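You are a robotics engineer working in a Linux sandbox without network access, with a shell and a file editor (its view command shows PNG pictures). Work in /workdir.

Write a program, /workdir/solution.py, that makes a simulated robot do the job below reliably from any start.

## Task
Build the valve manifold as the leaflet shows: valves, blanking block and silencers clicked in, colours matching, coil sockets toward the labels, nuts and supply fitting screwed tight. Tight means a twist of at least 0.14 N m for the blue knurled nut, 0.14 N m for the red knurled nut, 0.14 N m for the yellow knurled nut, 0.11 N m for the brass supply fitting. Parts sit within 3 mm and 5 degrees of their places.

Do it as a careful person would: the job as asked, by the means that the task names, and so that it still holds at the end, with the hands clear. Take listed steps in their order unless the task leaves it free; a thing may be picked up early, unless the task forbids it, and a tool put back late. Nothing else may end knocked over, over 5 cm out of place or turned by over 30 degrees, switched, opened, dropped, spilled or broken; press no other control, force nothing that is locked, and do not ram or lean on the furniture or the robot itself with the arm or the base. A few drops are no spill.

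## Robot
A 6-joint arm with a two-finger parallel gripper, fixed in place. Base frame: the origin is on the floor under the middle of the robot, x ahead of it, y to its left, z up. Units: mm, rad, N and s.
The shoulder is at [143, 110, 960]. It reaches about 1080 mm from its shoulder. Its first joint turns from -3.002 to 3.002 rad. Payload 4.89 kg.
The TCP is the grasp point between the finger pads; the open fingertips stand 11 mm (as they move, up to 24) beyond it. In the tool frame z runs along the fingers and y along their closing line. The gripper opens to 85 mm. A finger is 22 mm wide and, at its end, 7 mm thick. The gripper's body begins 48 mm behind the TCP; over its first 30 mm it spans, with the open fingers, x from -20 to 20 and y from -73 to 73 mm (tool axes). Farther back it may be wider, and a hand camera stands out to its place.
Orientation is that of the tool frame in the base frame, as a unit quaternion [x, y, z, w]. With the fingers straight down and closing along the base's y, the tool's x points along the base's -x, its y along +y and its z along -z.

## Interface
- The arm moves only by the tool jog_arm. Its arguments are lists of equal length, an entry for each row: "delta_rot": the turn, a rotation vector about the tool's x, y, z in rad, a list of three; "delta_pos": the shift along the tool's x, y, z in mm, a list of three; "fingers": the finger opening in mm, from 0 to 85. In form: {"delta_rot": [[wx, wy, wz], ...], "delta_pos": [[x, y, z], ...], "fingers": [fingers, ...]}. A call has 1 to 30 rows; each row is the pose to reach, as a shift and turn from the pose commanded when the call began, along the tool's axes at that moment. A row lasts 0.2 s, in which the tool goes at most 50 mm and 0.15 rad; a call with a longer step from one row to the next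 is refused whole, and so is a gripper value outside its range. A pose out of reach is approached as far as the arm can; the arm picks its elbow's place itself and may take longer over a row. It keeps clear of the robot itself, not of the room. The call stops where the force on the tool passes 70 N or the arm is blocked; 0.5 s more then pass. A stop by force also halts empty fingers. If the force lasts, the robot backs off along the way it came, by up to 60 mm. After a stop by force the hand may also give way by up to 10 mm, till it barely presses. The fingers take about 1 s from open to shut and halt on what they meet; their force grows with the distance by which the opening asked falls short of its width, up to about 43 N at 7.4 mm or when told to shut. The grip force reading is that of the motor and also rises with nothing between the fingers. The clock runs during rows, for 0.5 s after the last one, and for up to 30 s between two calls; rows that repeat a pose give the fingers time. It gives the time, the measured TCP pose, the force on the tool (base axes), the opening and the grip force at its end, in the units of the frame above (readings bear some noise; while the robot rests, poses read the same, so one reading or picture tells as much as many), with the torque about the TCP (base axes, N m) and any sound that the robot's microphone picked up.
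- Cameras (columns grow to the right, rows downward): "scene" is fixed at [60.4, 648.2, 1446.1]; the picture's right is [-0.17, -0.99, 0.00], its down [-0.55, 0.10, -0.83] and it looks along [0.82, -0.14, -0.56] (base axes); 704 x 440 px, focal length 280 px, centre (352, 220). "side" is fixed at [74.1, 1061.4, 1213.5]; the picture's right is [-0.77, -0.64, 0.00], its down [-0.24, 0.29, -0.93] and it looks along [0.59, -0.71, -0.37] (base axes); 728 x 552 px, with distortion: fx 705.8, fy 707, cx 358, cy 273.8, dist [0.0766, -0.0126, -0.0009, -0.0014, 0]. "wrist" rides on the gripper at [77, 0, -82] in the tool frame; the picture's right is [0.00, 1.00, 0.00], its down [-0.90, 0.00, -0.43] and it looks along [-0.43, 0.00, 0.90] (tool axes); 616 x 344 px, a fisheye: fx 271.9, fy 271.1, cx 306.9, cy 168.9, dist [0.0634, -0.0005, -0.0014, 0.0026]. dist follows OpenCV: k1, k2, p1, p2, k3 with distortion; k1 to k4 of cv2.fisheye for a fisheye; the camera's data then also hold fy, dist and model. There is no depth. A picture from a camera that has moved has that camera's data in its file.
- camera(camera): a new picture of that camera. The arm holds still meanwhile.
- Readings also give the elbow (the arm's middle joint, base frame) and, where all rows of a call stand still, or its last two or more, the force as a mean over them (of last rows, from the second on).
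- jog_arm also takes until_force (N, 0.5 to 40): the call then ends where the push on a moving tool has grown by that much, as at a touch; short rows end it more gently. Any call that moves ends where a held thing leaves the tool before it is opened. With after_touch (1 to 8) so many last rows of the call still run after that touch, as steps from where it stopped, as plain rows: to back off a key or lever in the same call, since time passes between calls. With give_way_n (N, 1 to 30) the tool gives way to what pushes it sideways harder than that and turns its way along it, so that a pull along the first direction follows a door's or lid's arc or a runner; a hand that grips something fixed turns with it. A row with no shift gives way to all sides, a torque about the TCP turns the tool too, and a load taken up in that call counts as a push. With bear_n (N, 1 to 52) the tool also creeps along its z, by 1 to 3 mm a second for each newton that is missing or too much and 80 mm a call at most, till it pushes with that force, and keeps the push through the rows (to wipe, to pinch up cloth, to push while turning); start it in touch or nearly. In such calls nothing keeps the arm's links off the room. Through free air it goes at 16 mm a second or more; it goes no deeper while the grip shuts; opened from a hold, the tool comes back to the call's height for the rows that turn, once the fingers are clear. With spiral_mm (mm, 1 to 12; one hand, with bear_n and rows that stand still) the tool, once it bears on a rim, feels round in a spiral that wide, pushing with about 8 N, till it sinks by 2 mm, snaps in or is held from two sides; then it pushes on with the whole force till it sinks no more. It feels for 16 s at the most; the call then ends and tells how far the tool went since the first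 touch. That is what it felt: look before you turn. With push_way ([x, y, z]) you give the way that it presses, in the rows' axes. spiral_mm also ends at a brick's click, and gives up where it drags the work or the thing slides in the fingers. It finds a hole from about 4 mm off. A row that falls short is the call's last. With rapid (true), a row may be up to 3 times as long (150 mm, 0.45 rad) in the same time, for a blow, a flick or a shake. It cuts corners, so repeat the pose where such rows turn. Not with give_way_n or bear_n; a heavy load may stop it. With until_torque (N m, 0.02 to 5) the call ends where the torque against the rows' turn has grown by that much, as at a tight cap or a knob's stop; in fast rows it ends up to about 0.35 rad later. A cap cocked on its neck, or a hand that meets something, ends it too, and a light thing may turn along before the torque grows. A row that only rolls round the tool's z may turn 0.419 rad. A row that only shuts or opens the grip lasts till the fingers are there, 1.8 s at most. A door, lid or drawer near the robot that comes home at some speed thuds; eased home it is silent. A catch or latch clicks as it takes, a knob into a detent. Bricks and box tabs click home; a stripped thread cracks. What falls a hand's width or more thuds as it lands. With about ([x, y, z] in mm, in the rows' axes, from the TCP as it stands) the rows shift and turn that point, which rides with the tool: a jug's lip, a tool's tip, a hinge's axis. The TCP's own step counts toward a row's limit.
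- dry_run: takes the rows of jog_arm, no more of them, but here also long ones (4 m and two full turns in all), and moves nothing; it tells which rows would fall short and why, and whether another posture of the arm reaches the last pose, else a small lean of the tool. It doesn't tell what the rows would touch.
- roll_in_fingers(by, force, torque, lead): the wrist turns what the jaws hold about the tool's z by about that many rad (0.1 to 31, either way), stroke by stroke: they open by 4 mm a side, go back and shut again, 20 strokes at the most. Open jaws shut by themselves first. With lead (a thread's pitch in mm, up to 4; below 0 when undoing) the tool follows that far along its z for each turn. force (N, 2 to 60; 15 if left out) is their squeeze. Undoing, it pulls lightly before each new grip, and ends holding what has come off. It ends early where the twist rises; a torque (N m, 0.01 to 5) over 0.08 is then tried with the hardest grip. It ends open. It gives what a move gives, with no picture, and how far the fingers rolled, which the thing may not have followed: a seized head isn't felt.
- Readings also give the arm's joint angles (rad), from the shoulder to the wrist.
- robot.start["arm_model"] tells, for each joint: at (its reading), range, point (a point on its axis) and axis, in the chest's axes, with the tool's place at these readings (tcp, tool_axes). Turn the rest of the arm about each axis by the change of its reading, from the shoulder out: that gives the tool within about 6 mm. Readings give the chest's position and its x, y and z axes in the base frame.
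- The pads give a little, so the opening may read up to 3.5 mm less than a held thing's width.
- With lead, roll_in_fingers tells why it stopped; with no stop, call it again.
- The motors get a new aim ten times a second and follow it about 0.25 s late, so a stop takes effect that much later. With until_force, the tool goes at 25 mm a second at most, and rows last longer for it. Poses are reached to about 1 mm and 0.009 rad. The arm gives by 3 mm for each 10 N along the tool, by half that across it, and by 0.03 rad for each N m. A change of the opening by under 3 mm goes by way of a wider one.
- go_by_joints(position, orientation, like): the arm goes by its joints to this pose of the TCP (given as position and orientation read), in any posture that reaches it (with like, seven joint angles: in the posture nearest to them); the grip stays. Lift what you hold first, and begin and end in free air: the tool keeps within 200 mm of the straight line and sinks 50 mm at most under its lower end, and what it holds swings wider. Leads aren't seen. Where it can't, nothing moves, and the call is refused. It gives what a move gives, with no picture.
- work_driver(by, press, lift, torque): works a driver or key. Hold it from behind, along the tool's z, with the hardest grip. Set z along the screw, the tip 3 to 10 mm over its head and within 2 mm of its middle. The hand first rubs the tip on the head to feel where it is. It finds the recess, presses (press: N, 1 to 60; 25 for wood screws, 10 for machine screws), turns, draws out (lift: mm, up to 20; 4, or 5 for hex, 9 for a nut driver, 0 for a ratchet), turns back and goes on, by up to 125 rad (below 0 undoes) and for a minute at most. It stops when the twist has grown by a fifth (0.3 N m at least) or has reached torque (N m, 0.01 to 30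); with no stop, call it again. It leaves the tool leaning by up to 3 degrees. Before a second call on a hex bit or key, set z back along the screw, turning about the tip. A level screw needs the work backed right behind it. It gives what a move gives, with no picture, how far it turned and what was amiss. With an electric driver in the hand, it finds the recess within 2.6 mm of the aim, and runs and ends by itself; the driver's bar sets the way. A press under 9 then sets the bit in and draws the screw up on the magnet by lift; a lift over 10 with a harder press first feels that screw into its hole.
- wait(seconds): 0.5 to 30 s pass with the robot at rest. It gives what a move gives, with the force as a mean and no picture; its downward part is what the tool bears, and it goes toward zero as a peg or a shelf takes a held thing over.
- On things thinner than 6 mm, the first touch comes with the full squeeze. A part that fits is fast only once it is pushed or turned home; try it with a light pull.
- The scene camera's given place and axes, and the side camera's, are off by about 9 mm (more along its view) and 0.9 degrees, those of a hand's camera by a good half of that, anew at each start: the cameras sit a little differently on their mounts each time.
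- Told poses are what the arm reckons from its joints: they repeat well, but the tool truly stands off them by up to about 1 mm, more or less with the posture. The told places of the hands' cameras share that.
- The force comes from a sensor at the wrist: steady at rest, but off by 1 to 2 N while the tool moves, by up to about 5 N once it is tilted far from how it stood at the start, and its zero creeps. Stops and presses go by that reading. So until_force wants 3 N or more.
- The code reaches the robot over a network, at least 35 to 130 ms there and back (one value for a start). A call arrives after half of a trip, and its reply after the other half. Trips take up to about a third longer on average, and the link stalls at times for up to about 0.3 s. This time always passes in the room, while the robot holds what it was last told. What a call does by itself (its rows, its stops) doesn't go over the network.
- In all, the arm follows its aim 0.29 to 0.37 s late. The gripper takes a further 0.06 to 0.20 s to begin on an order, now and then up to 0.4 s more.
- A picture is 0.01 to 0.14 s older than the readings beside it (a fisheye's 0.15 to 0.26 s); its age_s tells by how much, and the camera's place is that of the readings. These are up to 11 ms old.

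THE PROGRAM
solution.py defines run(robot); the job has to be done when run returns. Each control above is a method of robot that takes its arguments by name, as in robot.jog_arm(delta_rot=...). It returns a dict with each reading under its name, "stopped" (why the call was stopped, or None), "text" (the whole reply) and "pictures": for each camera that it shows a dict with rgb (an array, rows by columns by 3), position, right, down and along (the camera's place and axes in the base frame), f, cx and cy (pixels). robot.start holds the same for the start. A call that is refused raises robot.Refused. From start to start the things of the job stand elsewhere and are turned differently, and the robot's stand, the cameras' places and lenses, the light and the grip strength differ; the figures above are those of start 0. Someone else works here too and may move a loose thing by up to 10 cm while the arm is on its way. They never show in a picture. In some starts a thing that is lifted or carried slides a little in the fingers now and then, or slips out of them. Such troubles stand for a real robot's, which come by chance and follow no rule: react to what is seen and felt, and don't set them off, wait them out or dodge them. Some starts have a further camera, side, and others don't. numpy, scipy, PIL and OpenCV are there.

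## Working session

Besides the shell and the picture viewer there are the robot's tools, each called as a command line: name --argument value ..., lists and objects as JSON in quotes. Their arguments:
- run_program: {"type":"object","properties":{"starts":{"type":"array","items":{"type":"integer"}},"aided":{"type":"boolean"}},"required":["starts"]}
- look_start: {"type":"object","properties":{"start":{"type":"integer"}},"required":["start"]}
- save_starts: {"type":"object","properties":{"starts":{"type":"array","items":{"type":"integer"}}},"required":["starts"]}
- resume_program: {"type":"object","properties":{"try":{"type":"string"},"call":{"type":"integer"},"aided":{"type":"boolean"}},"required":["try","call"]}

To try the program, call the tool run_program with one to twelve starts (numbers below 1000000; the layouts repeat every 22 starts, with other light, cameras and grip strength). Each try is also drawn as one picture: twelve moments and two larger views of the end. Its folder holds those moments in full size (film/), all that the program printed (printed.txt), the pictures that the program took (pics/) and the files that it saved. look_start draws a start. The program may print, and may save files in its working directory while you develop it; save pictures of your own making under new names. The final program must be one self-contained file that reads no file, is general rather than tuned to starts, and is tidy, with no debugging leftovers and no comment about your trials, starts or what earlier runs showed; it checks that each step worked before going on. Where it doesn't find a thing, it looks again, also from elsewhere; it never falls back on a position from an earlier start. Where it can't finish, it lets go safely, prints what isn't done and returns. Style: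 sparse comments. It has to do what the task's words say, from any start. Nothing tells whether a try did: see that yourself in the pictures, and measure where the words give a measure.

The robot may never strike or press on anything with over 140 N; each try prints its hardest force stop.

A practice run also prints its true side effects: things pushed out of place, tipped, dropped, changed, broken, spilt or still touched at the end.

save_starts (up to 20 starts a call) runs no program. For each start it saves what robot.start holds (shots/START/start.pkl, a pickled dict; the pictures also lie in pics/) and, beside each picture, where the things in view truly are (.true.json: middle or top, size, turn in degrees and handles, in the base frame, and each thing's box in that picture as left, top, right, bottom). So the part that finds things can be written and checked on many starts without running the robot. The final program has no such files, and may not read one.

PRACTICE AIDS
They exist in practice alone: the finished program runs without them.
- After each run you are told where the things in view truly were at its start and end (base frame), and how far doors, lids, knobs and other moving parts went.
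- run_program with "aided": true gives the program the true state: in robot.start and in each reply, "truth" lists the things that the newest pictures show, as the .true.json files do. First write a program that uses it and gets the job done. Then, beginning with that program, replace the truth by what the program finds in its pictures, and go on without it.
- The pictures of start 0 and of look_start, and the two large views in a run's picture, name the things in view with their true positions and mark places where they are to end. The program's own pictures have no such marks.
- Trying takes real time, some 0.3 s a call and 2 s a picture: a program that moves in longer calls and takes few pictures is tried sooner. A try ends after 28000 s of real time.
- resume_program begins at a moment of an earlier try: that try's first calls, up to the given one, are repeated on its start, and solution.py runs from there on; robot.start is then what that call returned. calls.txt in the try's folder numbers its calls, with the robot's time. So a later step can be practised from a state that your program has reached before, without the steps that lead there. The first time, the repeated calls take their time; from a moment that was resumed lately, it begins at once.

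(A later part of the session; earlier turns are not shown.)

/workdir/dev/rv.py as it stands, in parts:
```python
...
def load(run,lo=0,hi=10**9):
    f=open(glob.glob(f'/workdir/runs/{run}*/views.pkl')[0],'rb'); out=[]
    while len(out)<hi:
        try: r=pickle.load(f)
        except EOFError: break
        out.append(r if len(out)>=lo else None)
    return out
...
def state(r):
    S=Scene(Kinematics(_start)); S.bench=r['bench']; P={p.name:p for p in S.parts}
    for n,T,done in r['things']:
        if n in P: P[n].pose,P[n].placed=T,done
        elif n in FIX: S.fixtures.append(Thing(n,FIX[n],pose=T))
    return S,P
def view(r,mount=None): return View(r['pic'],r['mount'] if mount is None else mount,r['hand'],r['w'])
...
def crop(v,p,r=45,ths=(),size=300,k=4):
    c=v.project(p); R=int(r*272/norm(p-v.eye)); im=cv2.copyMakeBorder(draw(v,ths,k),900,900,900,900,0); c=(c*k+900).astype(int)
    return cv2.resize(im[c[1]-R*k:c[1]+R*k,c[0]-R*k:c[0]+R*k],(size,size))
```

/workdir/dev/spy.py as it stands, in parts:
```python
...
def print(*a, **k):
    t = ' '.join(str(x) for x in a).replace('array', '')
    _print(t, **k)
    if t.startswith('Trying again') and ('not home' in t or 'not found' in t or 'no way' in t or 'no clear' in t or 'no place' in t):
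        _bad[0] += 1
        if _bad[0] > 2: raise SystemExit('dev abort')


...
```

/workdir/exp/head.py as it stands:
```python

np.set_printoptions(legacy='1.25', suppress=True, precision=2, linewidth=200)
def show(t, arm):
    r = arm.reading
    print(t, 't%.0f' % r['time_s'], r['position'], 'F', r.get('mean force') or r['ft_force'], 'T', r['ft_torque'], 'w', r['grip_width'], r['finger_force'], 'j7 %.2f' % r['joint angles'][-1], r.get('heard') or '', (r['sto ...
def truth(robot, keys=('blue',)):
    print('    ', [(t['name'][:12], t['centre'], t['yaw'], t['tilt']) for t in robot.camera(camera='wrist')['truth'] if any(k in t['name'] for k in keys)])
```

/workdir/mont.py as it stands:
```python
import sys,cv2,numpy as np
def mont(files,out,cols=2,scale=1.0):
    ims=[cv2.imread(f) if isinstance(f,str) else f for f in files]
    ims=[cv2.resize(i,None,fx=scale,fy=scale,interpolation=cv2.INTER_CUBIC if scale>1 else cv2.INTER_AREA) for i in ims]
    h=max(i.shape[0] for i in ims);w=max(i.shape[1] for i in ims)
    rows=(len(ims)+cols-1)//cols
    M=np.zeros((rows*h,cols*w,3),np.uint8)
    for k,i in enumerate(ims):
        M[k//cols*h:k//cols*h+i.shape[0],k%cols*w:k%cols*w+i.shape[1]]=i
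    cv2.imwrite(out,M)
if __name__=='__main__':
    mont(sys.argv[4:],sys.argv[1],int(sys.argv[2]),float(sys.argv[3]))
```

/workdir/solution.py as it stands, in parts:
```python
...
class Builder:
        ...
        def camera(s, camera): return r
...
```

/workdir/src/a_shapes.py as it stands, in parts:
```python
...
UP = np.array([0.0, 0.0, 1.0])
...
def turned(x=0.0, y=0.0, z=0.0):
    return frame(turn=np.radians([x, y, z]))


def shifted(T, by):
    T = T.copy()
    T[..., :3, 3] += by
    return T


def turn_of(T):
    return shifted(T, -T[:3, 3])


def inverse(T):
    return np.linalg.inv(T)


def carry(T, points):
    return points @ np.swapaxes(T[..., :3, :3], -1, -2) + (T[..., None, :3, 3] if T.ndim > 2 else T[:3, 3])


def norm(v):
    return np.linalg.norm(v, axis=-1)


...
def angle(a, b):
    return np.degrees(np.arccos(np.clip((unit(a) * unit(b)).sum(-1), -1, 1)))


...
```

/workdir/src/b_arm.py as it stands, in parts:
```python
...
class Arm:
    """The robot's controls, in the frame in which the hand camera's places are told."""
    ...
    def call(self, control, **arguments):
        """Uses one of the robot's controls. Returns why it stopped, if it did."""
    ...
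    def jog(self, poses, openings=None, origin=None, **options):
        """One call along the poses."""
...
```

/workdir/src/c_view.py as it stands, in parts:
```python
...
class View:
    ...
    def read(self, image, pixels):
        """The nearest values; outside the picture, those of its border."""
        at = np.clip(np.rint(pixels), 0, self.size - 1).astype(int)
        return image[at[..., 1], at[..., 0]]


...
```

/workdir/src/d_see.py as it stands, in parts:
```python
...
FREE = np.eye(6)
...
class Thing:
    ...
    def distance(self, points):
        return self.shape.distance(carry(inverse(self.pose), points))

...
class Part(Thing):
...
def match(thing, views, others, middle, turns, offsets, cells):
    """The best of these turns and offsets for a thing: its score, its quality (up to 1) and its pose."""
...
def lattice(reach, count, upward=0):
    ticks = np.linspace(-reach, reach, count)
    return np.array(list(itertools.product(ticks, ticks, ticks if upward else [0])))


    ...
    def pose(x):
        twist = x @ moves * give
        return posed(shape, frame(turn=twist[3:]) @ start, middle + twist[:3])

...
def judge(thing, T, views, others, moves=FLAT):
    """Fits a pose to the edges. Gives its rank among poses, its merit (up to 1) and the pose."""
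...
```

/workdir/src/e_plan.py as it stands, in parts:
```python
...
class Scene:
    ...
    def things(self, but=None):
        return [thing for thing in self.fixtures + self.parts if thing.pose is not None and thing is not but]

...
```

View /workdir/runs/024_start6/film.png

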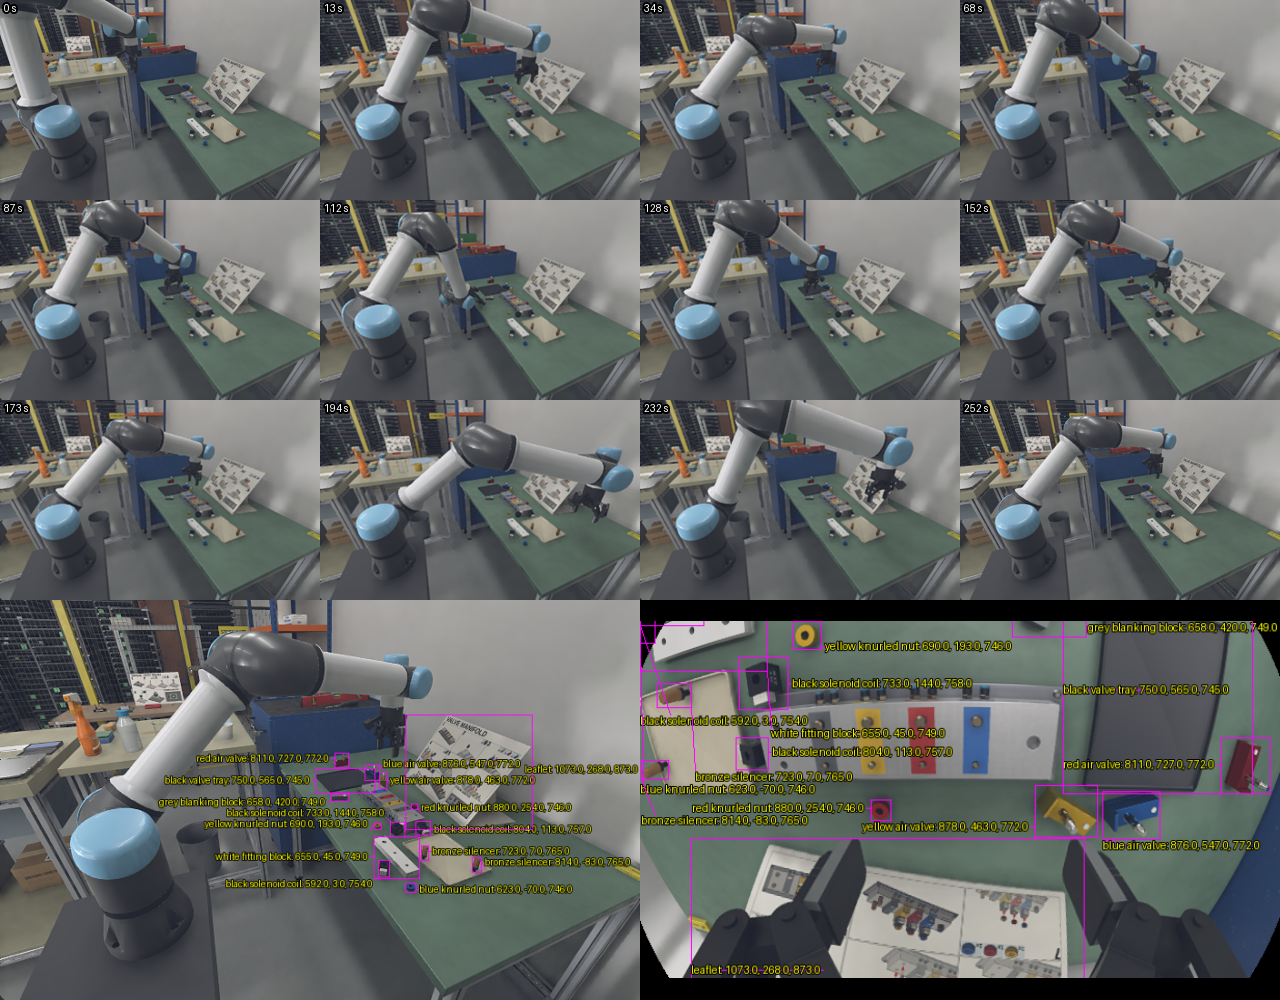

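```bash
cd /workdir && for s in 2 10 11; do echo == $s; grep -B5 -A1 "slipped" runs/024_start$s/printed.txt | cut -c1-190; grep -B3 " wait" runs/024_start$s/calls.txt | tr '\n' ';'; echo; done; grep -B9 -A9 "did not go in" runs/024_start2/printed.txt | cut -c1-190
```

```text
== 2
   guide coil for the blue valve 1 [-1.6   0.58  0.69]
[v63 t616] coil for the red valve: [900.3 -80.2 754. ] yaw -144.6 tilt 0.0 TRUE-est [ 0.6 -0.9 -0. ] yaw -145.0 tilt 0 cpu 0.6
   fit ('tilt 0', ([ 0.,  6., 35.]), 24.0, 38.0, ([706., 259., 802.]), 'tilt 0', []) cpu 0.2
   hover 0.48 0.1
   took [900.3 -80.1 754. ] yaw -144.4 tilt 0.0 TRUE-est [ 0.6 -0.9 -0. ] yaw -145.0 tilt 0 24.0
Trying again: the part slipped out of the fingers.
[v68 t652] coil for the red valve: [ 943.6 -104.4  754. ] yaw -143.3 tilt 0.0 TRUE-est [ 0.4 -0.6 -0. ] yaw -143.0 tilt 0 cpu 1.3
229 627.1 s jog_arm;230 629.4 s jog_arm;231 631.5 s jog_arm;232 634.0 s wait;
== 10
missing [] cpu 21.5
[v14 t73] supply fitting: [803.2 -74.6 756. ] yaw 0.0 tilt 0.0 TRUE-est [-1.2  0.6 -0.5] yaw -66.0 tilt 0 cpu 0.5
   fit ('tilt 0', ([-0.,  0., 37.]), 22.0, 36.0, ([746., 459., 768.]), 'tilt 0', []) cpu 0.4
   hover 0.31 0.4
   took [803.  -74.6 756. ] yaw 0.0 tilt 0.0 TRUE-est [-1.   0.6 -0.5] yaw -66.0 tilt 0 21.6
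Trying again: the part slipped out of the fingers.
[v19 t111] supply fitting: [ 768.9 -105.3  753. ] yaw 0.0 tilt 180.0 TRUE-est [-0.9  0.3  0.5] yaw -39.0 tilt 180 cpu 1.0
--
   guide coil for the red valve 1 [-0.26  0.53  0.55]
[v76 t743] coil for the yellow valve: [958.7 -89.5 754. ] yaw -148.2 tilt 0.0 TRUE-est [-1.   0.2 -0. ] yaw -148.0 tilt 0 cpu 0.6
   fit ('tilt 0', ([-0., -0., 35.]), 24.0, 38.0, ([758., 311., 802.]), 'tilt 0', []) cpu 0.3
   hover 0.47 0.5
   took [958.7 -89.6 754. ] yaw -148.2 tilt 0.0 TRUE-est [-1.1  0.3 -0. ] yaw -148.0 tilt 0 24.0
Trying again: the part slipped out of the fingers.
[v79 t770] coil for the yellow valve: [961.1 -93.5 754. ] yaw -146.9 tilt 0.0 TRUE-est [-0.3  0.3 -0. ] yaw -147.0 tilt 0 cpu 0.6
34 85.2 s jog_arm;35 88.1 s jog_arm;36 90.3 s jog_arm;37 92.9 s wait;--;292 754.2 s jog_arm;293 756.7 s jog_arm;294 758.6 s jog_arm;295 761.2 s wait;
== 11
[v24 t264] red valve: [ 590.1 -576.1  752. ] yaw -61.7 tilt 90.0 TRUE-est [-0.1 -1.2 -0. ] yaw -59.0 tilt 90 cpu 1.2
   fit None cpu 0.0
   move ('tilt 0', ([-13.,   0.,  13.]), 64.0, 78.0, ([ 300., -572.,  752.]), 'tilt 0', []) cpu 0.8
   hover 0.53 0.1
   took [ 590.1 -576.2  752. ] yaw -61.6 tilt 90.0 TRUE-est [-0.2 -1.1 -0. ] yaw -59.0 tilt 90 64.0
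Trying again: the part slipped out of the fingers.
[v30 t309] red valve: [ 599.7 -556.9  752.4] yaw -48.6 tilt 86.4 TRUE-est [ 0.3 -1.8 -0.6] yaw -51.0 tilt 87 cpu 3.7
--
Trying again: the coil for the blue valve is not where it was.
[v68 t608] coil for the blue valve: [ 266.  -807.3  758.1] yaw 135.7 tilt 0.0 TRUE-est [-0.5 -1.3 -0.1] yaw 136.0 tilt 0 cpu 1.3
   fit ('tilt 0', ([-0., -0., 35.]), 24.0, 38.0, ([ 505., -564.,  802.]), 'tilt 0', []) cpu 0.2
   hover 0.39 0.4
   took [ 266.  -807.3  758.1] yaw 136.5 tilt 0.0 TRUE-est [-0.4 -1.3 -0.1] yaw 136.0 tilt 0 24.2
Trying again: the part slipped out of the fingers.
[v71 t635] coil for the blue valve: [ 246.6 -795.6  758.1] yaw -2.0 tilt 180.0 TRUE-est [-0.8 -6.4  2.9] yaw 177.0 tilt 48 cpu 0.6
74 273.4 s jog_arm;75 275.9 s jog_arm;76 278.8 s jog_arm;77 281.4 s wait;--;228 619.1 s jog_arm;229 621.6 s jog_arm;230 624.0 s jog_arm;231 626.6 s wait;
   guide supply fitting 1 [0.32 0.43 0.41]
[v23 t296] blue valve: [644.2 550.  757. ] yaw 2.6 tilt 0.0 TRUE-est [-0.2  0.   0. ] yaw 3.0 tilt 0 cpu 1.1
   fit ('tilt 0', ([-0., -0., 32.]), 24.0, 38.0, ([694., 307., 776.]), 'tilt 0', []) cpu 0.9
   hover 0.53 0.8
   took [644.1 550.3 757. ] yaw 2.8 tilt 0.0 TRUE-est [-0.1 -0.3  0. ] yaw 3.0 tilt 0 24.0
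   held TRUE-est [ 1.4 -0.7 -3.8] yaw -90.0 tilt 1
   slide [0.81 2.56 0.44]
   deck [-0.05  0.09  0.  ] 0.71
   press 5 [-0.2  0.3  4.6] ['snap'] True
Trying again: the blue valve did not go in.
   held TRUE-est [ 0.9 -0.4 -9.7] yaw -60.0 tilt 2
   slide [0.43 9.87 0.37]
[v28 t338] blue valve: [574.7 560.  757. ] yaw -59.7 tilt 0.0 TRUE-est [ 0.3 -0.   0. ] yaw -60.0 tilt 0 cpu 0.7
   fit ('tilt 0', ([-0., -0., 32.]), 24.0, 38.0, ([694., 307., 776.]), 'tilt 0', []) cpu 0.2
   hover 0.46 0.3
   took [574.8 560.1 757. ] yaw -59.8 tilt 0.0 TRUE-est [ 0.2 -0.1  0. ] yaw -60.0 tilt 0 24.0
   held TRUE-est [ 0.6 -1.   0.1] yaw -90.0 tilt 0
   slide [1.78 2.82 0.49]
   deck [-0.43  0.16  0.  ] 0.73
```

```bash
cd /workdir && cat dev/rv.py dev/lib.py; cat dev/mont.py | head -20
```

```text
# replay helpers for runs/*/views.pkl
exec(open('/workdir/dev/lib.py').read())
np.set_printoptions(legacy='1.25',suppress=True,precision=2,linewidth=200)
def load(run,lo=0,hi=10**9):
    f=open(glob.glob(f'/workdir/runs/{run}*/views.pkl')[0],'rb'); out=[]
    while len(out)<hi:
        try: r=pickle.load(f)
        except EOFError: break
        out.append(r if len(out)>=lo else None)
    return out
FIX={'bench':BENCH,'manifold':MANIFOLD,'cream tray':tray(190,150,CREAM),'black tray':tray(170,210,SLATE),'white block':Shape([box(160,40,0,18,WHITE)],6),'leaflet':LEAFLET,'its prop':LEAFLET_PROP}
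_start=pickle.load(open('/workdir/shots/0/start.pkl','rb'))
def state(r):
    S=Scene(Kinematics(_start)); S.bench=r['bench']; P={p.name:p for p in S.parts}
    for n,T,done in r['things']:
        if n in P: P[n].pose,P[n].placed=T,done
        elif n in FIX: S.fixtures.append(Thing(n,FIX[n],pose=T))
    return S,P
def view(r,mount=None): return View(r['pic'],r['mount'] if mount is None else mount,r['hand'],r['w'])
def draw(v,ths,k=2):
    im=cv2.resize(v.rgb[...,::-1],None,fx=k,fy=k,interpolation=cv2.INTER_CUBIC)
    for t in ths:
        if t.pose is None or t.shape in (BENCH,LEAFLET_PROP): continue
        p=carry(t.pose,t.shape.outline(carry(inverse(t.pose),v.eye))[0])
        for q in v.project(p): cv2.circle(im,tuple(np.clip(np.rint((q+.5)*k-.5),-9,9999).astype(int).tolist()),1 if k>2 else 0,(255,0,255),-1)
    return im
def crop(v,p,r=45,ths=(),size=300,k=4):
    c=v.project(p); R=int(r*272/norm(p-v.eye)); im=cv2.copyMakeBorder(draw(v,ths,k),900,900,900,900,0); c=(c*k+900).astype(int)
    return cv2.resize(im[c[1]-R*k:c[1]+R*k,c[0]-R*k:c[0]+R*k],(size,size))
import pickle,json,glob,time,sys,os
sys.path.insert(0,'/workdir')
from mont import mont
exec(''.join(open(f).read() for f in sorted(glob.glob('/workdir/src/[a-z]_*.py'))))
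SURVEYS={int(f.split('start')[1].split('/')[0]):f for f in sorted(glob.glob('/workdir/runs/*/survey.pkl'))}
def truths(d):
    seen={}
    for s in d['shots']:
        for t in s['truth']: seen[(t['name'],tuple(t['centre']))]=t
    return list(seen.values())
def yaw_of(T): return np.degrees(np.arctan2(T[1,0],T[0,0]))cat: dev/mont.py: No such file or directory
```

```bash
cd /workdir && cat mont.py | head -12; cat > dev/t21.py <<'E'
exec(open('/workdir/dev/rv.py').read())
R=load('024_start19',72)
ims=[]
for i in range(72,min(len(R),84)):
    r=R[i]; v=view(r); S,P=state(r)
    t=[t for t in r['truth'] if 'red knurled' in t['name']]
    if t: print(i,r['tag'],t[0]); ims.append(crop(v,np.array([770,-291,750.]),28,size=320))
cv2.imwrite('/tmp/a.png',np.vstack([np.hstack((ims+[0*ims[0]]*4)[k:k+4]) for k in (0,4)]))
E
python3 dev/t21.py | cut -c1-250 | head -3
```

```text
import sys,cv2,numpy as np
def mont(files,out,cols=2,scale=1.0):
    ims=[cv2.imread(f) if isinstance(f,str) else f for f in files]
    ims=[cv2.resize(i,None,fx=scale,fy=scale,interpolation=cv2.INTER_CUBIC if scale>1 else cv2.INTER_AREA) for i in ims]
    h=max(i.shape[0] for i in ims);w=max(i.shape[1] for i in ims)
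    rows=(len(ims)+cols-1)//cols
    M=np.zeros((rows*h,cols*w,3),np.uint8)
    for k,i in enumerate(ims):
        M[k//cols*h:k//cols*h+i.shape[0],k%cols*w:k%cols*w+i.shape[1]]=i
    cv2.imwrite(out,M)
if __name__=='__main__':
    mont(sys.argv[4:],sys.argv[1],int(sys.argv[2]),float(sys.argv[3]))
72 inspect {'name': 'red knurled nut', 'centre': [770.0, -291.0, 750.0], 'size': [22.0, 22.0, 12.0], 'yaw': 160.0, 'tilt': 47, 'foot_top_z': [735.0, 764.0]}
73 inspect {'name': 'red knurled nut', 'centre': [770.0, -291.0, 750.0], 'size': [22.0, 22.0, 12.0], 'yaw': 160.0, 'tilt': 47, 'foot_top_z': [735.0, 764.0]}
74 inspect {'name': 'red knurled nut', 'centre': [770.0, -291.0, 750.0], 'size': [22.0, 22.0, 12.0], 'yaw': 160.0, 'tilt': 47, 'foot_top_z': [735.0, 764.0]}
```

View /tmp/a.png

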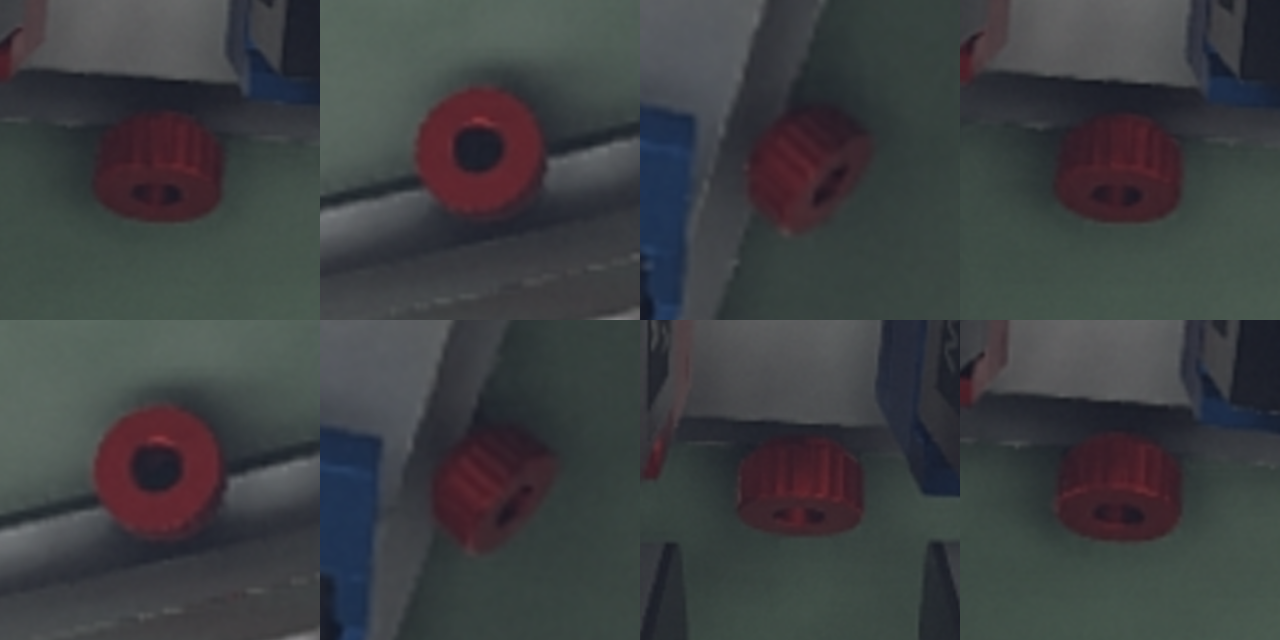

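```bash
cd /workdir && cat > dev/t22.py <<'E'
exec(open('/workdir/dev/rv.py').read())
R=load('024_start19',72)
r=R[74]; S,P=state(r); part=P['red nut']; views=[view(R[i]) for i in (72,73,74)]; oth=S.things(part)
mid=np.array([770.3,-291.5,750])
for a in range(-75,76,15):
    T=S.bench@turned(x=a); 
    sc,q,T=match(part,views,oth,mid,[turn_of(T)],lattice(3,5,True),40)
    j=judge(part,T,views,oth,FREE)
    print(a,round(sc,3),round(q,2),carry(T,part.shape.middle),'judge %.3f %.2f'%j[:2],'tilt %.0f'%angle(j[2][:3,2],UP),carry(j[2],part.shape.middle), round(min(o.distance(carry(j[2],part.shape.edge)).min() for o in oth),1))
R=load('024_start11',66,84)
ims=[]
for i in range(68,84):
    r=R[i]; v=view(r); S,P=state(r); p=P['coil for the blue valve']
    t=min([t for t in r['truth'] if 'solenoid' in t['name']],key=lambda t:norm(t['centre']-p.middle))
    print(i,r['tag'],t['centre'],t['yaw'],t['tilt'],p.middle,angle(p.pose[:3,2],UP)); ims.append(crop(v,np.array(t['centre']),40,[p],size=256))
cv2.imwrite('/tmp/a.png',np.vstack([np.hstack(ims[k:k+5]) for k in (0,5)]))
E
python3 dev/t22.py
```

```text
-75 0.406 0.5 [ 771.8 -293.   750. ] judge 0.135 0.24 tilt 77 [ 770.38 -291.48  748.79] -3.3
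-60 0.471 0.51 [ 770.3 -293.   750. ] judge 0.256 0.37 tilt 46 [ 770.14 -291.47  749.44] -2.6
-45 0.461 0.45 [ 770.3 -291.5  750. ] judge 0.257 0.38 tilt 46 [ 770.09 -291.49  749.34] -2.7
-30 0.417 0.4 [ 770.3 -291.5  748.5] judge 0.256 0.37 tilt 45 [ 770.09 -291.51  749.29] -2.7
-15 0.407 0.38 [ 770.3 -291.5  748.5] judge 0.126 0.31 tilt 14 [ 770.34 -291.12  743.52] -5.0
0 0.419 0.39 [ 770.3 -291.5  748.5] judge 0.178 0.26 tilt 16 [ 770.16 -290.74  744.42] -4.4
15 0.439 0.42 [ 770.3 -291.5  748.5] judge 0.141 0.19 tilt 11 [ 770.21 -291.06  749.16] -2.3
30 0.409 0.39 [ 770.3 -291.5  748.5] judge 0.157 0.21 tilt 18 [ 770.34 -291.17  748.85] -1.1
45 0.361 0.35 [ 770.3 -291.5  748.5] judge 0.116 0.17 tilt 36 [ 769.73 -290.52  746.69] -4.6
60 0.32 0.34 [ 770.3 -291.5  750. ] judge 0.081 0.15 tilt 54 [ 768.95 -289.65  750.03] -2.4
75 0.397 0.42 [ 770.3 -291.5  750. ] judge 0.099 0.18 tilt 67 [ 769.65 -290.51  748.94] -3.5
68 take [269.0, -805.0, 758.0] 136.0 0 [ 266.03 -807.31  758.05] 0.00011459665254114654
69 inspect [246.0, -797.0, 761.0] 177.0 48 [ 265.61 -806.93  755.  ] 0.36245251048034133
70 inspect [246.0, -797.0, 761.0] 177.0 48 [ 265.61 -806.93  755.  ] 0.36245251048034133
71 take [246.0, -797.0, 761.0] 177.0 48 [ 246.58 -795.55  758.05] 179.99988540334746
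72 put_down [152.0, -925.0, 754.0] -128.0 0 [ 246.57 -794.83  758.05] 179.9998854065279Traceback (most recent call last):
  File "/workdir/dev/t22.py", line 15, in <module>
    print(i,r['tag'],t['centre'],t['yaw'],t['tilt'],p.middle,angle(p.pose[:3,2],UP)); ims.append(crop(v,np.array(t['centre']),40,[p],size=256))
                                                                                                 ~~~~^^^^^^^^^^^^^^^^^^^^^^^^^^^^^^^^^^^^^^^^^
  File "<string>", line 29, in crop
cv2.error: OpenCV(4.12.0) /io/opencv/modules/imgproc/src/resize.cpp:4208: error: (-215:Assertion failed) !ssize.empty() in function 'resize'
```

View /tmp/a.png

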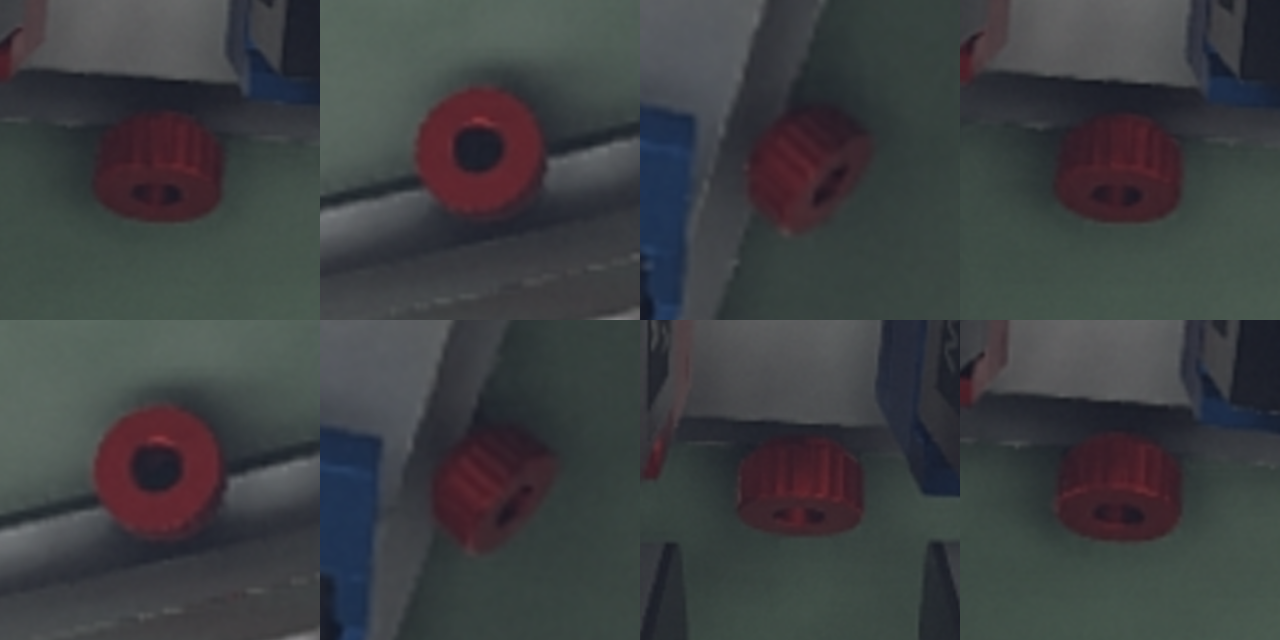

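```bash
cd /workdir && cat > dev/t23.py <<'E'
exec(open('/workdir/dev/rv.py').read())
# parts whose true place changed between sightings
for run in sys.argv[1:]:
    R=load(run); seen={}
    for i,r in enumerate(R):
        for t in r['truth'] or []:
            c=np.array(t['centre']); L=seen.setdefault(t['name'],[])
            if all(norm(c-x)>4 for x in L):
                b=carry(inverse(r['bench']),c)
                if i>11 and c[2]<782: print(run,i,r['tag'],t['name'],b.round(),t['tilt'])
                L.append(c)
E
python3 dev/t23.py 024_start2 024_start10 024_start11 024_start15 024_start19 024_start6
cat > exp/e3.py <<'E'
def run(robot):
    arm = Arm(robot); arm.opening = 0
    show('start', arm)
    T = arm.pose
    rows = [shifted(T, UP * z) for z in range(20, 101, 20)] + [shifted(T, [x, 0, 100]) for x in range(32, 200, 32)]
    arm.jog(rows); show('carry', arm); print(arm.reading['stopped'])
    for _ in range(8):
        r = robot.camera(camera='scene')
        print([(t['centre'], t['yaw'], t['tilt']) for t in r['truth'] if 'supply' in t['name']])
    arm.call('wait', seconds=0.5); show('end', arm)
E
cat src/a_shapes.py src/b_arm.py exp/head.py exp/e3.py > solution.py
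```

```text
024_start2 15 put_down brass supply fitting [316.   3.  29.] 90
024_start2 16 inspect brass supply fitting [315.   2.  15.] 90
024_start2 26 inspect blue air valve [-325. -120.   36.] 0
024_start2 64 inspect black solenoid coil [336. 247.  14.] 0
024_start10 15 inspect brass supply fitting [440.  22.  15.] 180
024_start10 20 put_down brass supply fitting [ 415. -140.   24.] 90
024_start10 21 inspect brass supply fitting [ 413. -140.   11.] 90
024_start10 30 inspect blue air valve [ 415. -161.   32.] 0
024_start10 44 inspect yellow air valve [-125. -140.   32.] 0
024_start10 77 inspect black solenoid coil [424. 212.  14.] 0
024_start11 25 inspect red air valve [-145.   56.   13.] 87
024_start11 31 put_down red air valve [  71. -157.   25.] 95
024_start11 32 inspect red air valve [  71. -156.   12.] 90
024_start11 36 inspect red air valve [  77. -139.   32.] 0
024_start11 63 take black solenoid coil [265.  15.  18.] 0
024_start11 69 inspect black solenoid coil [276.  -7.  21.] 48
024_start11 72 put_down black solenoid coil [ -86. -134.   18.] 90
024_start11 73 inspect black solenoid coil [ -85. -134.   12.] 90
024_start11 76 put_down black solenoid coil [ -87. -143.   28.] 0
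024_start11 77 inspect black solenoid coil [ -88. -143.   14.] 0
024_start11 85 put_down black solenoid coil [  79. -142.   27.] 0
024_start11 86 inspect black solenoid coil [  79. -144.   14.] 0
024_start11 94 put_down black solenoid coil [  74. -144.   28.] 0
024_start11 95 inspect black solenoid coil [  72. -143.   14.] 0
024_start15 40 put_down bronze silencer [ -50. -137.   21.] 90
024_start15 41 inspect bronze silencer [ -50. -138.    8.] 91
024_start15 80 take yellow knurled nut [-191. -218.    6.] 0
024_start19 26 inspect red air valve [-105. -162.   32.] 0
024_start6 14 take brass supply fitting [ -84. -206.   11.] 90
024_start6 20 inspect brass supply fitting [-171. -909. -729.] 90
```

resume_program --try "024_start6" --call 45 --aided true

```text
start 6: the program ran to its end; ended at 119 s after 10 calls; force stops 0; side effects: supply fitting on the floor; picture: runs/025_start6/film.png
truly, at the start (base frame, mm): black solenoid coil middle [592.0, 3.0, 754.0], turned -37.0 degrees; black solenoid coil middle [733.0, 144.0, 758.0], turned 99.0 degrees; black solenoid coil middle [804.0, 113.0, 757.0], turned -3.0 degrees; blue air valve middle [876.0, 547.0, 772.0], turned -166.0 degrees; blue knurled nut middle [623.0, -70.0, 746.0], turned -162.0 degrees; red air valve middle [811.0, 727.0, 772.0], turned -90.0 degrees; red knurled nut middle [880.0, 254.0, 746.0], turned 1.0 degrees; yellow air valve middle [878.0, 463.0, 772.0], turned 151.0 degrees; yellow knurled nut middle [690.0, 193.0, 746.0], turned 158.0 degrees; grey blanking block middle [658.0, 420.0, 749.0], turned 68.0 degrees; bronze silencer middle [723.0, 7.0, 765.0], turned -12.0 degrees; bronze silencer middle [814.0, -83.0, 765.0], turned 147.0 degrees; brass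 supply fitting middle [675.0, 363.0, 754.0], turned -163.0 degrees
truly, at the end (base frame, mm): black solenoid coil middle [592.0, 3.0, 754.0], turned -37.0 degrees; black solenoid coil middle [733.0, 144.0, 758.0], turned 99.0 degrees; black solenoid coil middle [804.0, 113.0, 757.0], turned -3.0 degrees; blue air valve middle [876.0, 547.0, 772.0], turned -166.0 degrees; blue knurled nut middle [623.0, -70.0, 746.0], turned -162.0 degrees; red air valve middle [811.0, 727.0, 772.0], turned -90.0 degrees; red knurled nut middle [880.0, 254.0, 746.0], turned 1.0 degrees; yellow air valve middle [878.0, 463.0, 772.0], turned 151.0 degrees; yellow knurled nut middle [690.0, 193.0, 746.0], turned 158.0 degrees; grey blanking block middle [658.0, 420.0, 749.0], turned 68.0 degrees; bronze silencer middle [723.0, 7.0, 765.0], turned -12.0 degrees; bronze silencer middle [814.0, -83.0, 765.0], turned 147.0 degrees; brass supply fitting middle [-529.0, 507.0, 11.0], turned -99.0 degrees; black valve tray middle [750.0, 565.0, 745.0], turned -90.0 degrees; white fitting block middle [655.0, 45.0, 749.0], turned -90.0 degrees; cream coil tray middle [785.0, -7.0, 745.0], turned -89.0 degrees
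start t115 [571.7, 370.4, 766.8] F [-0.03, -0.73, 0.08] T [0.09, 0.04, 0.12] w 21.7 27.9 j7 0.50  
carry t117 [662.8, 368.0, 866.2] F [1.9, -1.4, -2.0] T [0.09, -0.02, 0.16] w 0.0 21.5 j7 0.43 thud stopped in row 10: the held thing left the tool; the commanded pose is
stopped in row 10: the held thing left the tool; the commanded pose is now the measured one
[([-372.0, 485.0, 19.0], -45.0, 177)]
[([-408.0, 490.0, 15.0], -144.0, 41)]
[([-420.0, 492.0, 29.0], -151.0, 7)]
[([-434.0, 494.0, 15.0], -128.0, 63)]
[([-456.0, 496.0, 19.0], -45.0, 155)]
[([-474.0, 499.0, 20.0], -53.0, 134)]
[([-490.0, 501.0, 13.0], -124.0, 71)]
[([-501.0, 502.0, 15.0], -151.0, 22)]
end t119 [661.6, 370.4, 867.8] F [-0.01, -0.9, -0.21] T [0.06, -0.03, 0.13] w 0.0 21.7 j7 0.43
```

```bash
cd /workdir && sed -i 's/    arm = Arm(robot); arm.opening = 0/    arm = Arm(robot); arm.grip(32.5, 29, 25.5, 22, 18.8)/; s/range(8)/range(4)/' exp/e3.py && cat src/a_shapes.py src/b_arm.py exp/head.py exp/e3.py > solution.py
```

```text
(no output)
```

resume_program --try "024_start6" --call 44 --aided true

```text
start 6: the program ran to its end; ended at 118 s after 7 calls; force stops 0; side effects: none; picture: runs/026_start6/film.png
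truly, at the start (base frame, mm): black solenoid coil middle [592.0, 3.0, 754.0], turned -37.0 degrees; black solenoid coil middle [733.0, 144.0, 758.0], turned 99.0 degrees; black solenoid coil middle [804.0, 113.0, 757.0], turned -3.0 degrees; blue air valve middle [876.0, 547.0, 772.0], turned -166.0 degrees; blue knurled nut middle [623.0, -70.0, 746.0], turned -162.0 degrees; red air valve middle [811.0, 727.0, 772.0], turned -90.0 degrees; red knurled nut middle [880.0, 254.0, 746.0], turned 1.0 degrees; yellow air valve middle [878.0, 463.0, 772.0], turned 151.0 degrees; yellow knurled nut middle [690.0, 193.0, 746.0], turned 158.0 degrees; grey blanking block middle [658.0, 420.0, 749.0], turned 68.0 degrees; bronze silencer middle [723.0, 7.0, 765.0], turned -12.0 degrees; bronze silencer middle [814.0, -83.0, 765.0], turned 147.0 degrees; brass supply fitting middle [675.0, 363.0, 754.0], turned -163.0 degrees
truly, at the end (base frame, mm): black solenoid coil middle [592.0, 3.0, 754.0], turned -37.0 degrees; black solenoid coil middle [733.0, 144.0, 758.0], turned 99.0 degrees; black solenoid coil middle [804.0, 113.0, 757.0], turned -3.0 degrees; blue air valve middle [876.0, 547.0, 772.0], turned -166.0 degrees; blue knurled nut middle [623.0, -70.0, 746.0], turned -162.0 degrees; red air valve middle [811.0, 727.0, 772.0], turned -90.0 degrees; red knurled nut middle [880.0, 254.0, 746.0], turned 1.0 degrees; yellow air valve middle [878.0, 463.0, 772.0], turned 151.0 degrees; yellow knurled nut middle [690.0, 193.0, 746.0], turned 158.0 degrees; grey blanking block middle [658.0, 420.0, 749.0], turned 68.0 degrees; bronze silencer middle [723.0, 7.0, 765.0], turned -12.0 degrees; bronze silencer middle [814.0, -83.0, 765.0], turned 147.0 degrees;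 brass supply fitting middle [590.0, 369.0, 751.0], turned -97.0 degrees; black valve tray middle [750.0, 565.0, 745.0], turned -90.0 degrees; white fitting block middle [655.0, 45.0, 749.0], turned -90.0 degrees; cream coil tray middle [785.0, -7.0, 745.0], turned -89.0 degrees
start t114 [571.7, 370.4, 766.7] F [-0.12, -0.83, 0.05] T [0.07, 0.0, 0.12] w 21.7 8.4 j7 0.50  
carry t116 [663.3, 367.7, 865.8] F [2.4, -1.4, -1.8] T [0.1, 0.05, 0.14] w 18.4 0.1 j7 0.43  stopped in row 10: the held thing left the tool; the commanded pose is
stopped in row 10: the held thing left the tool; the commanded pose is now the measured one
[([590.0, 369.0, 751.0], -97.0, 90)]
[([590.0, 369.0, 751.0], -97.0, 90)]
[([590.0, 369.0, 751.0], -97.0, 90)]
[([590.0, 369.0, 751.0], -97.0, 90)]
end t118 [661.7, 369.2, 866.8] F [0.06, -0.87, -0.08] T [0.06, -0.05, 0.13] w 18.4 0.0 j7 0.43
```

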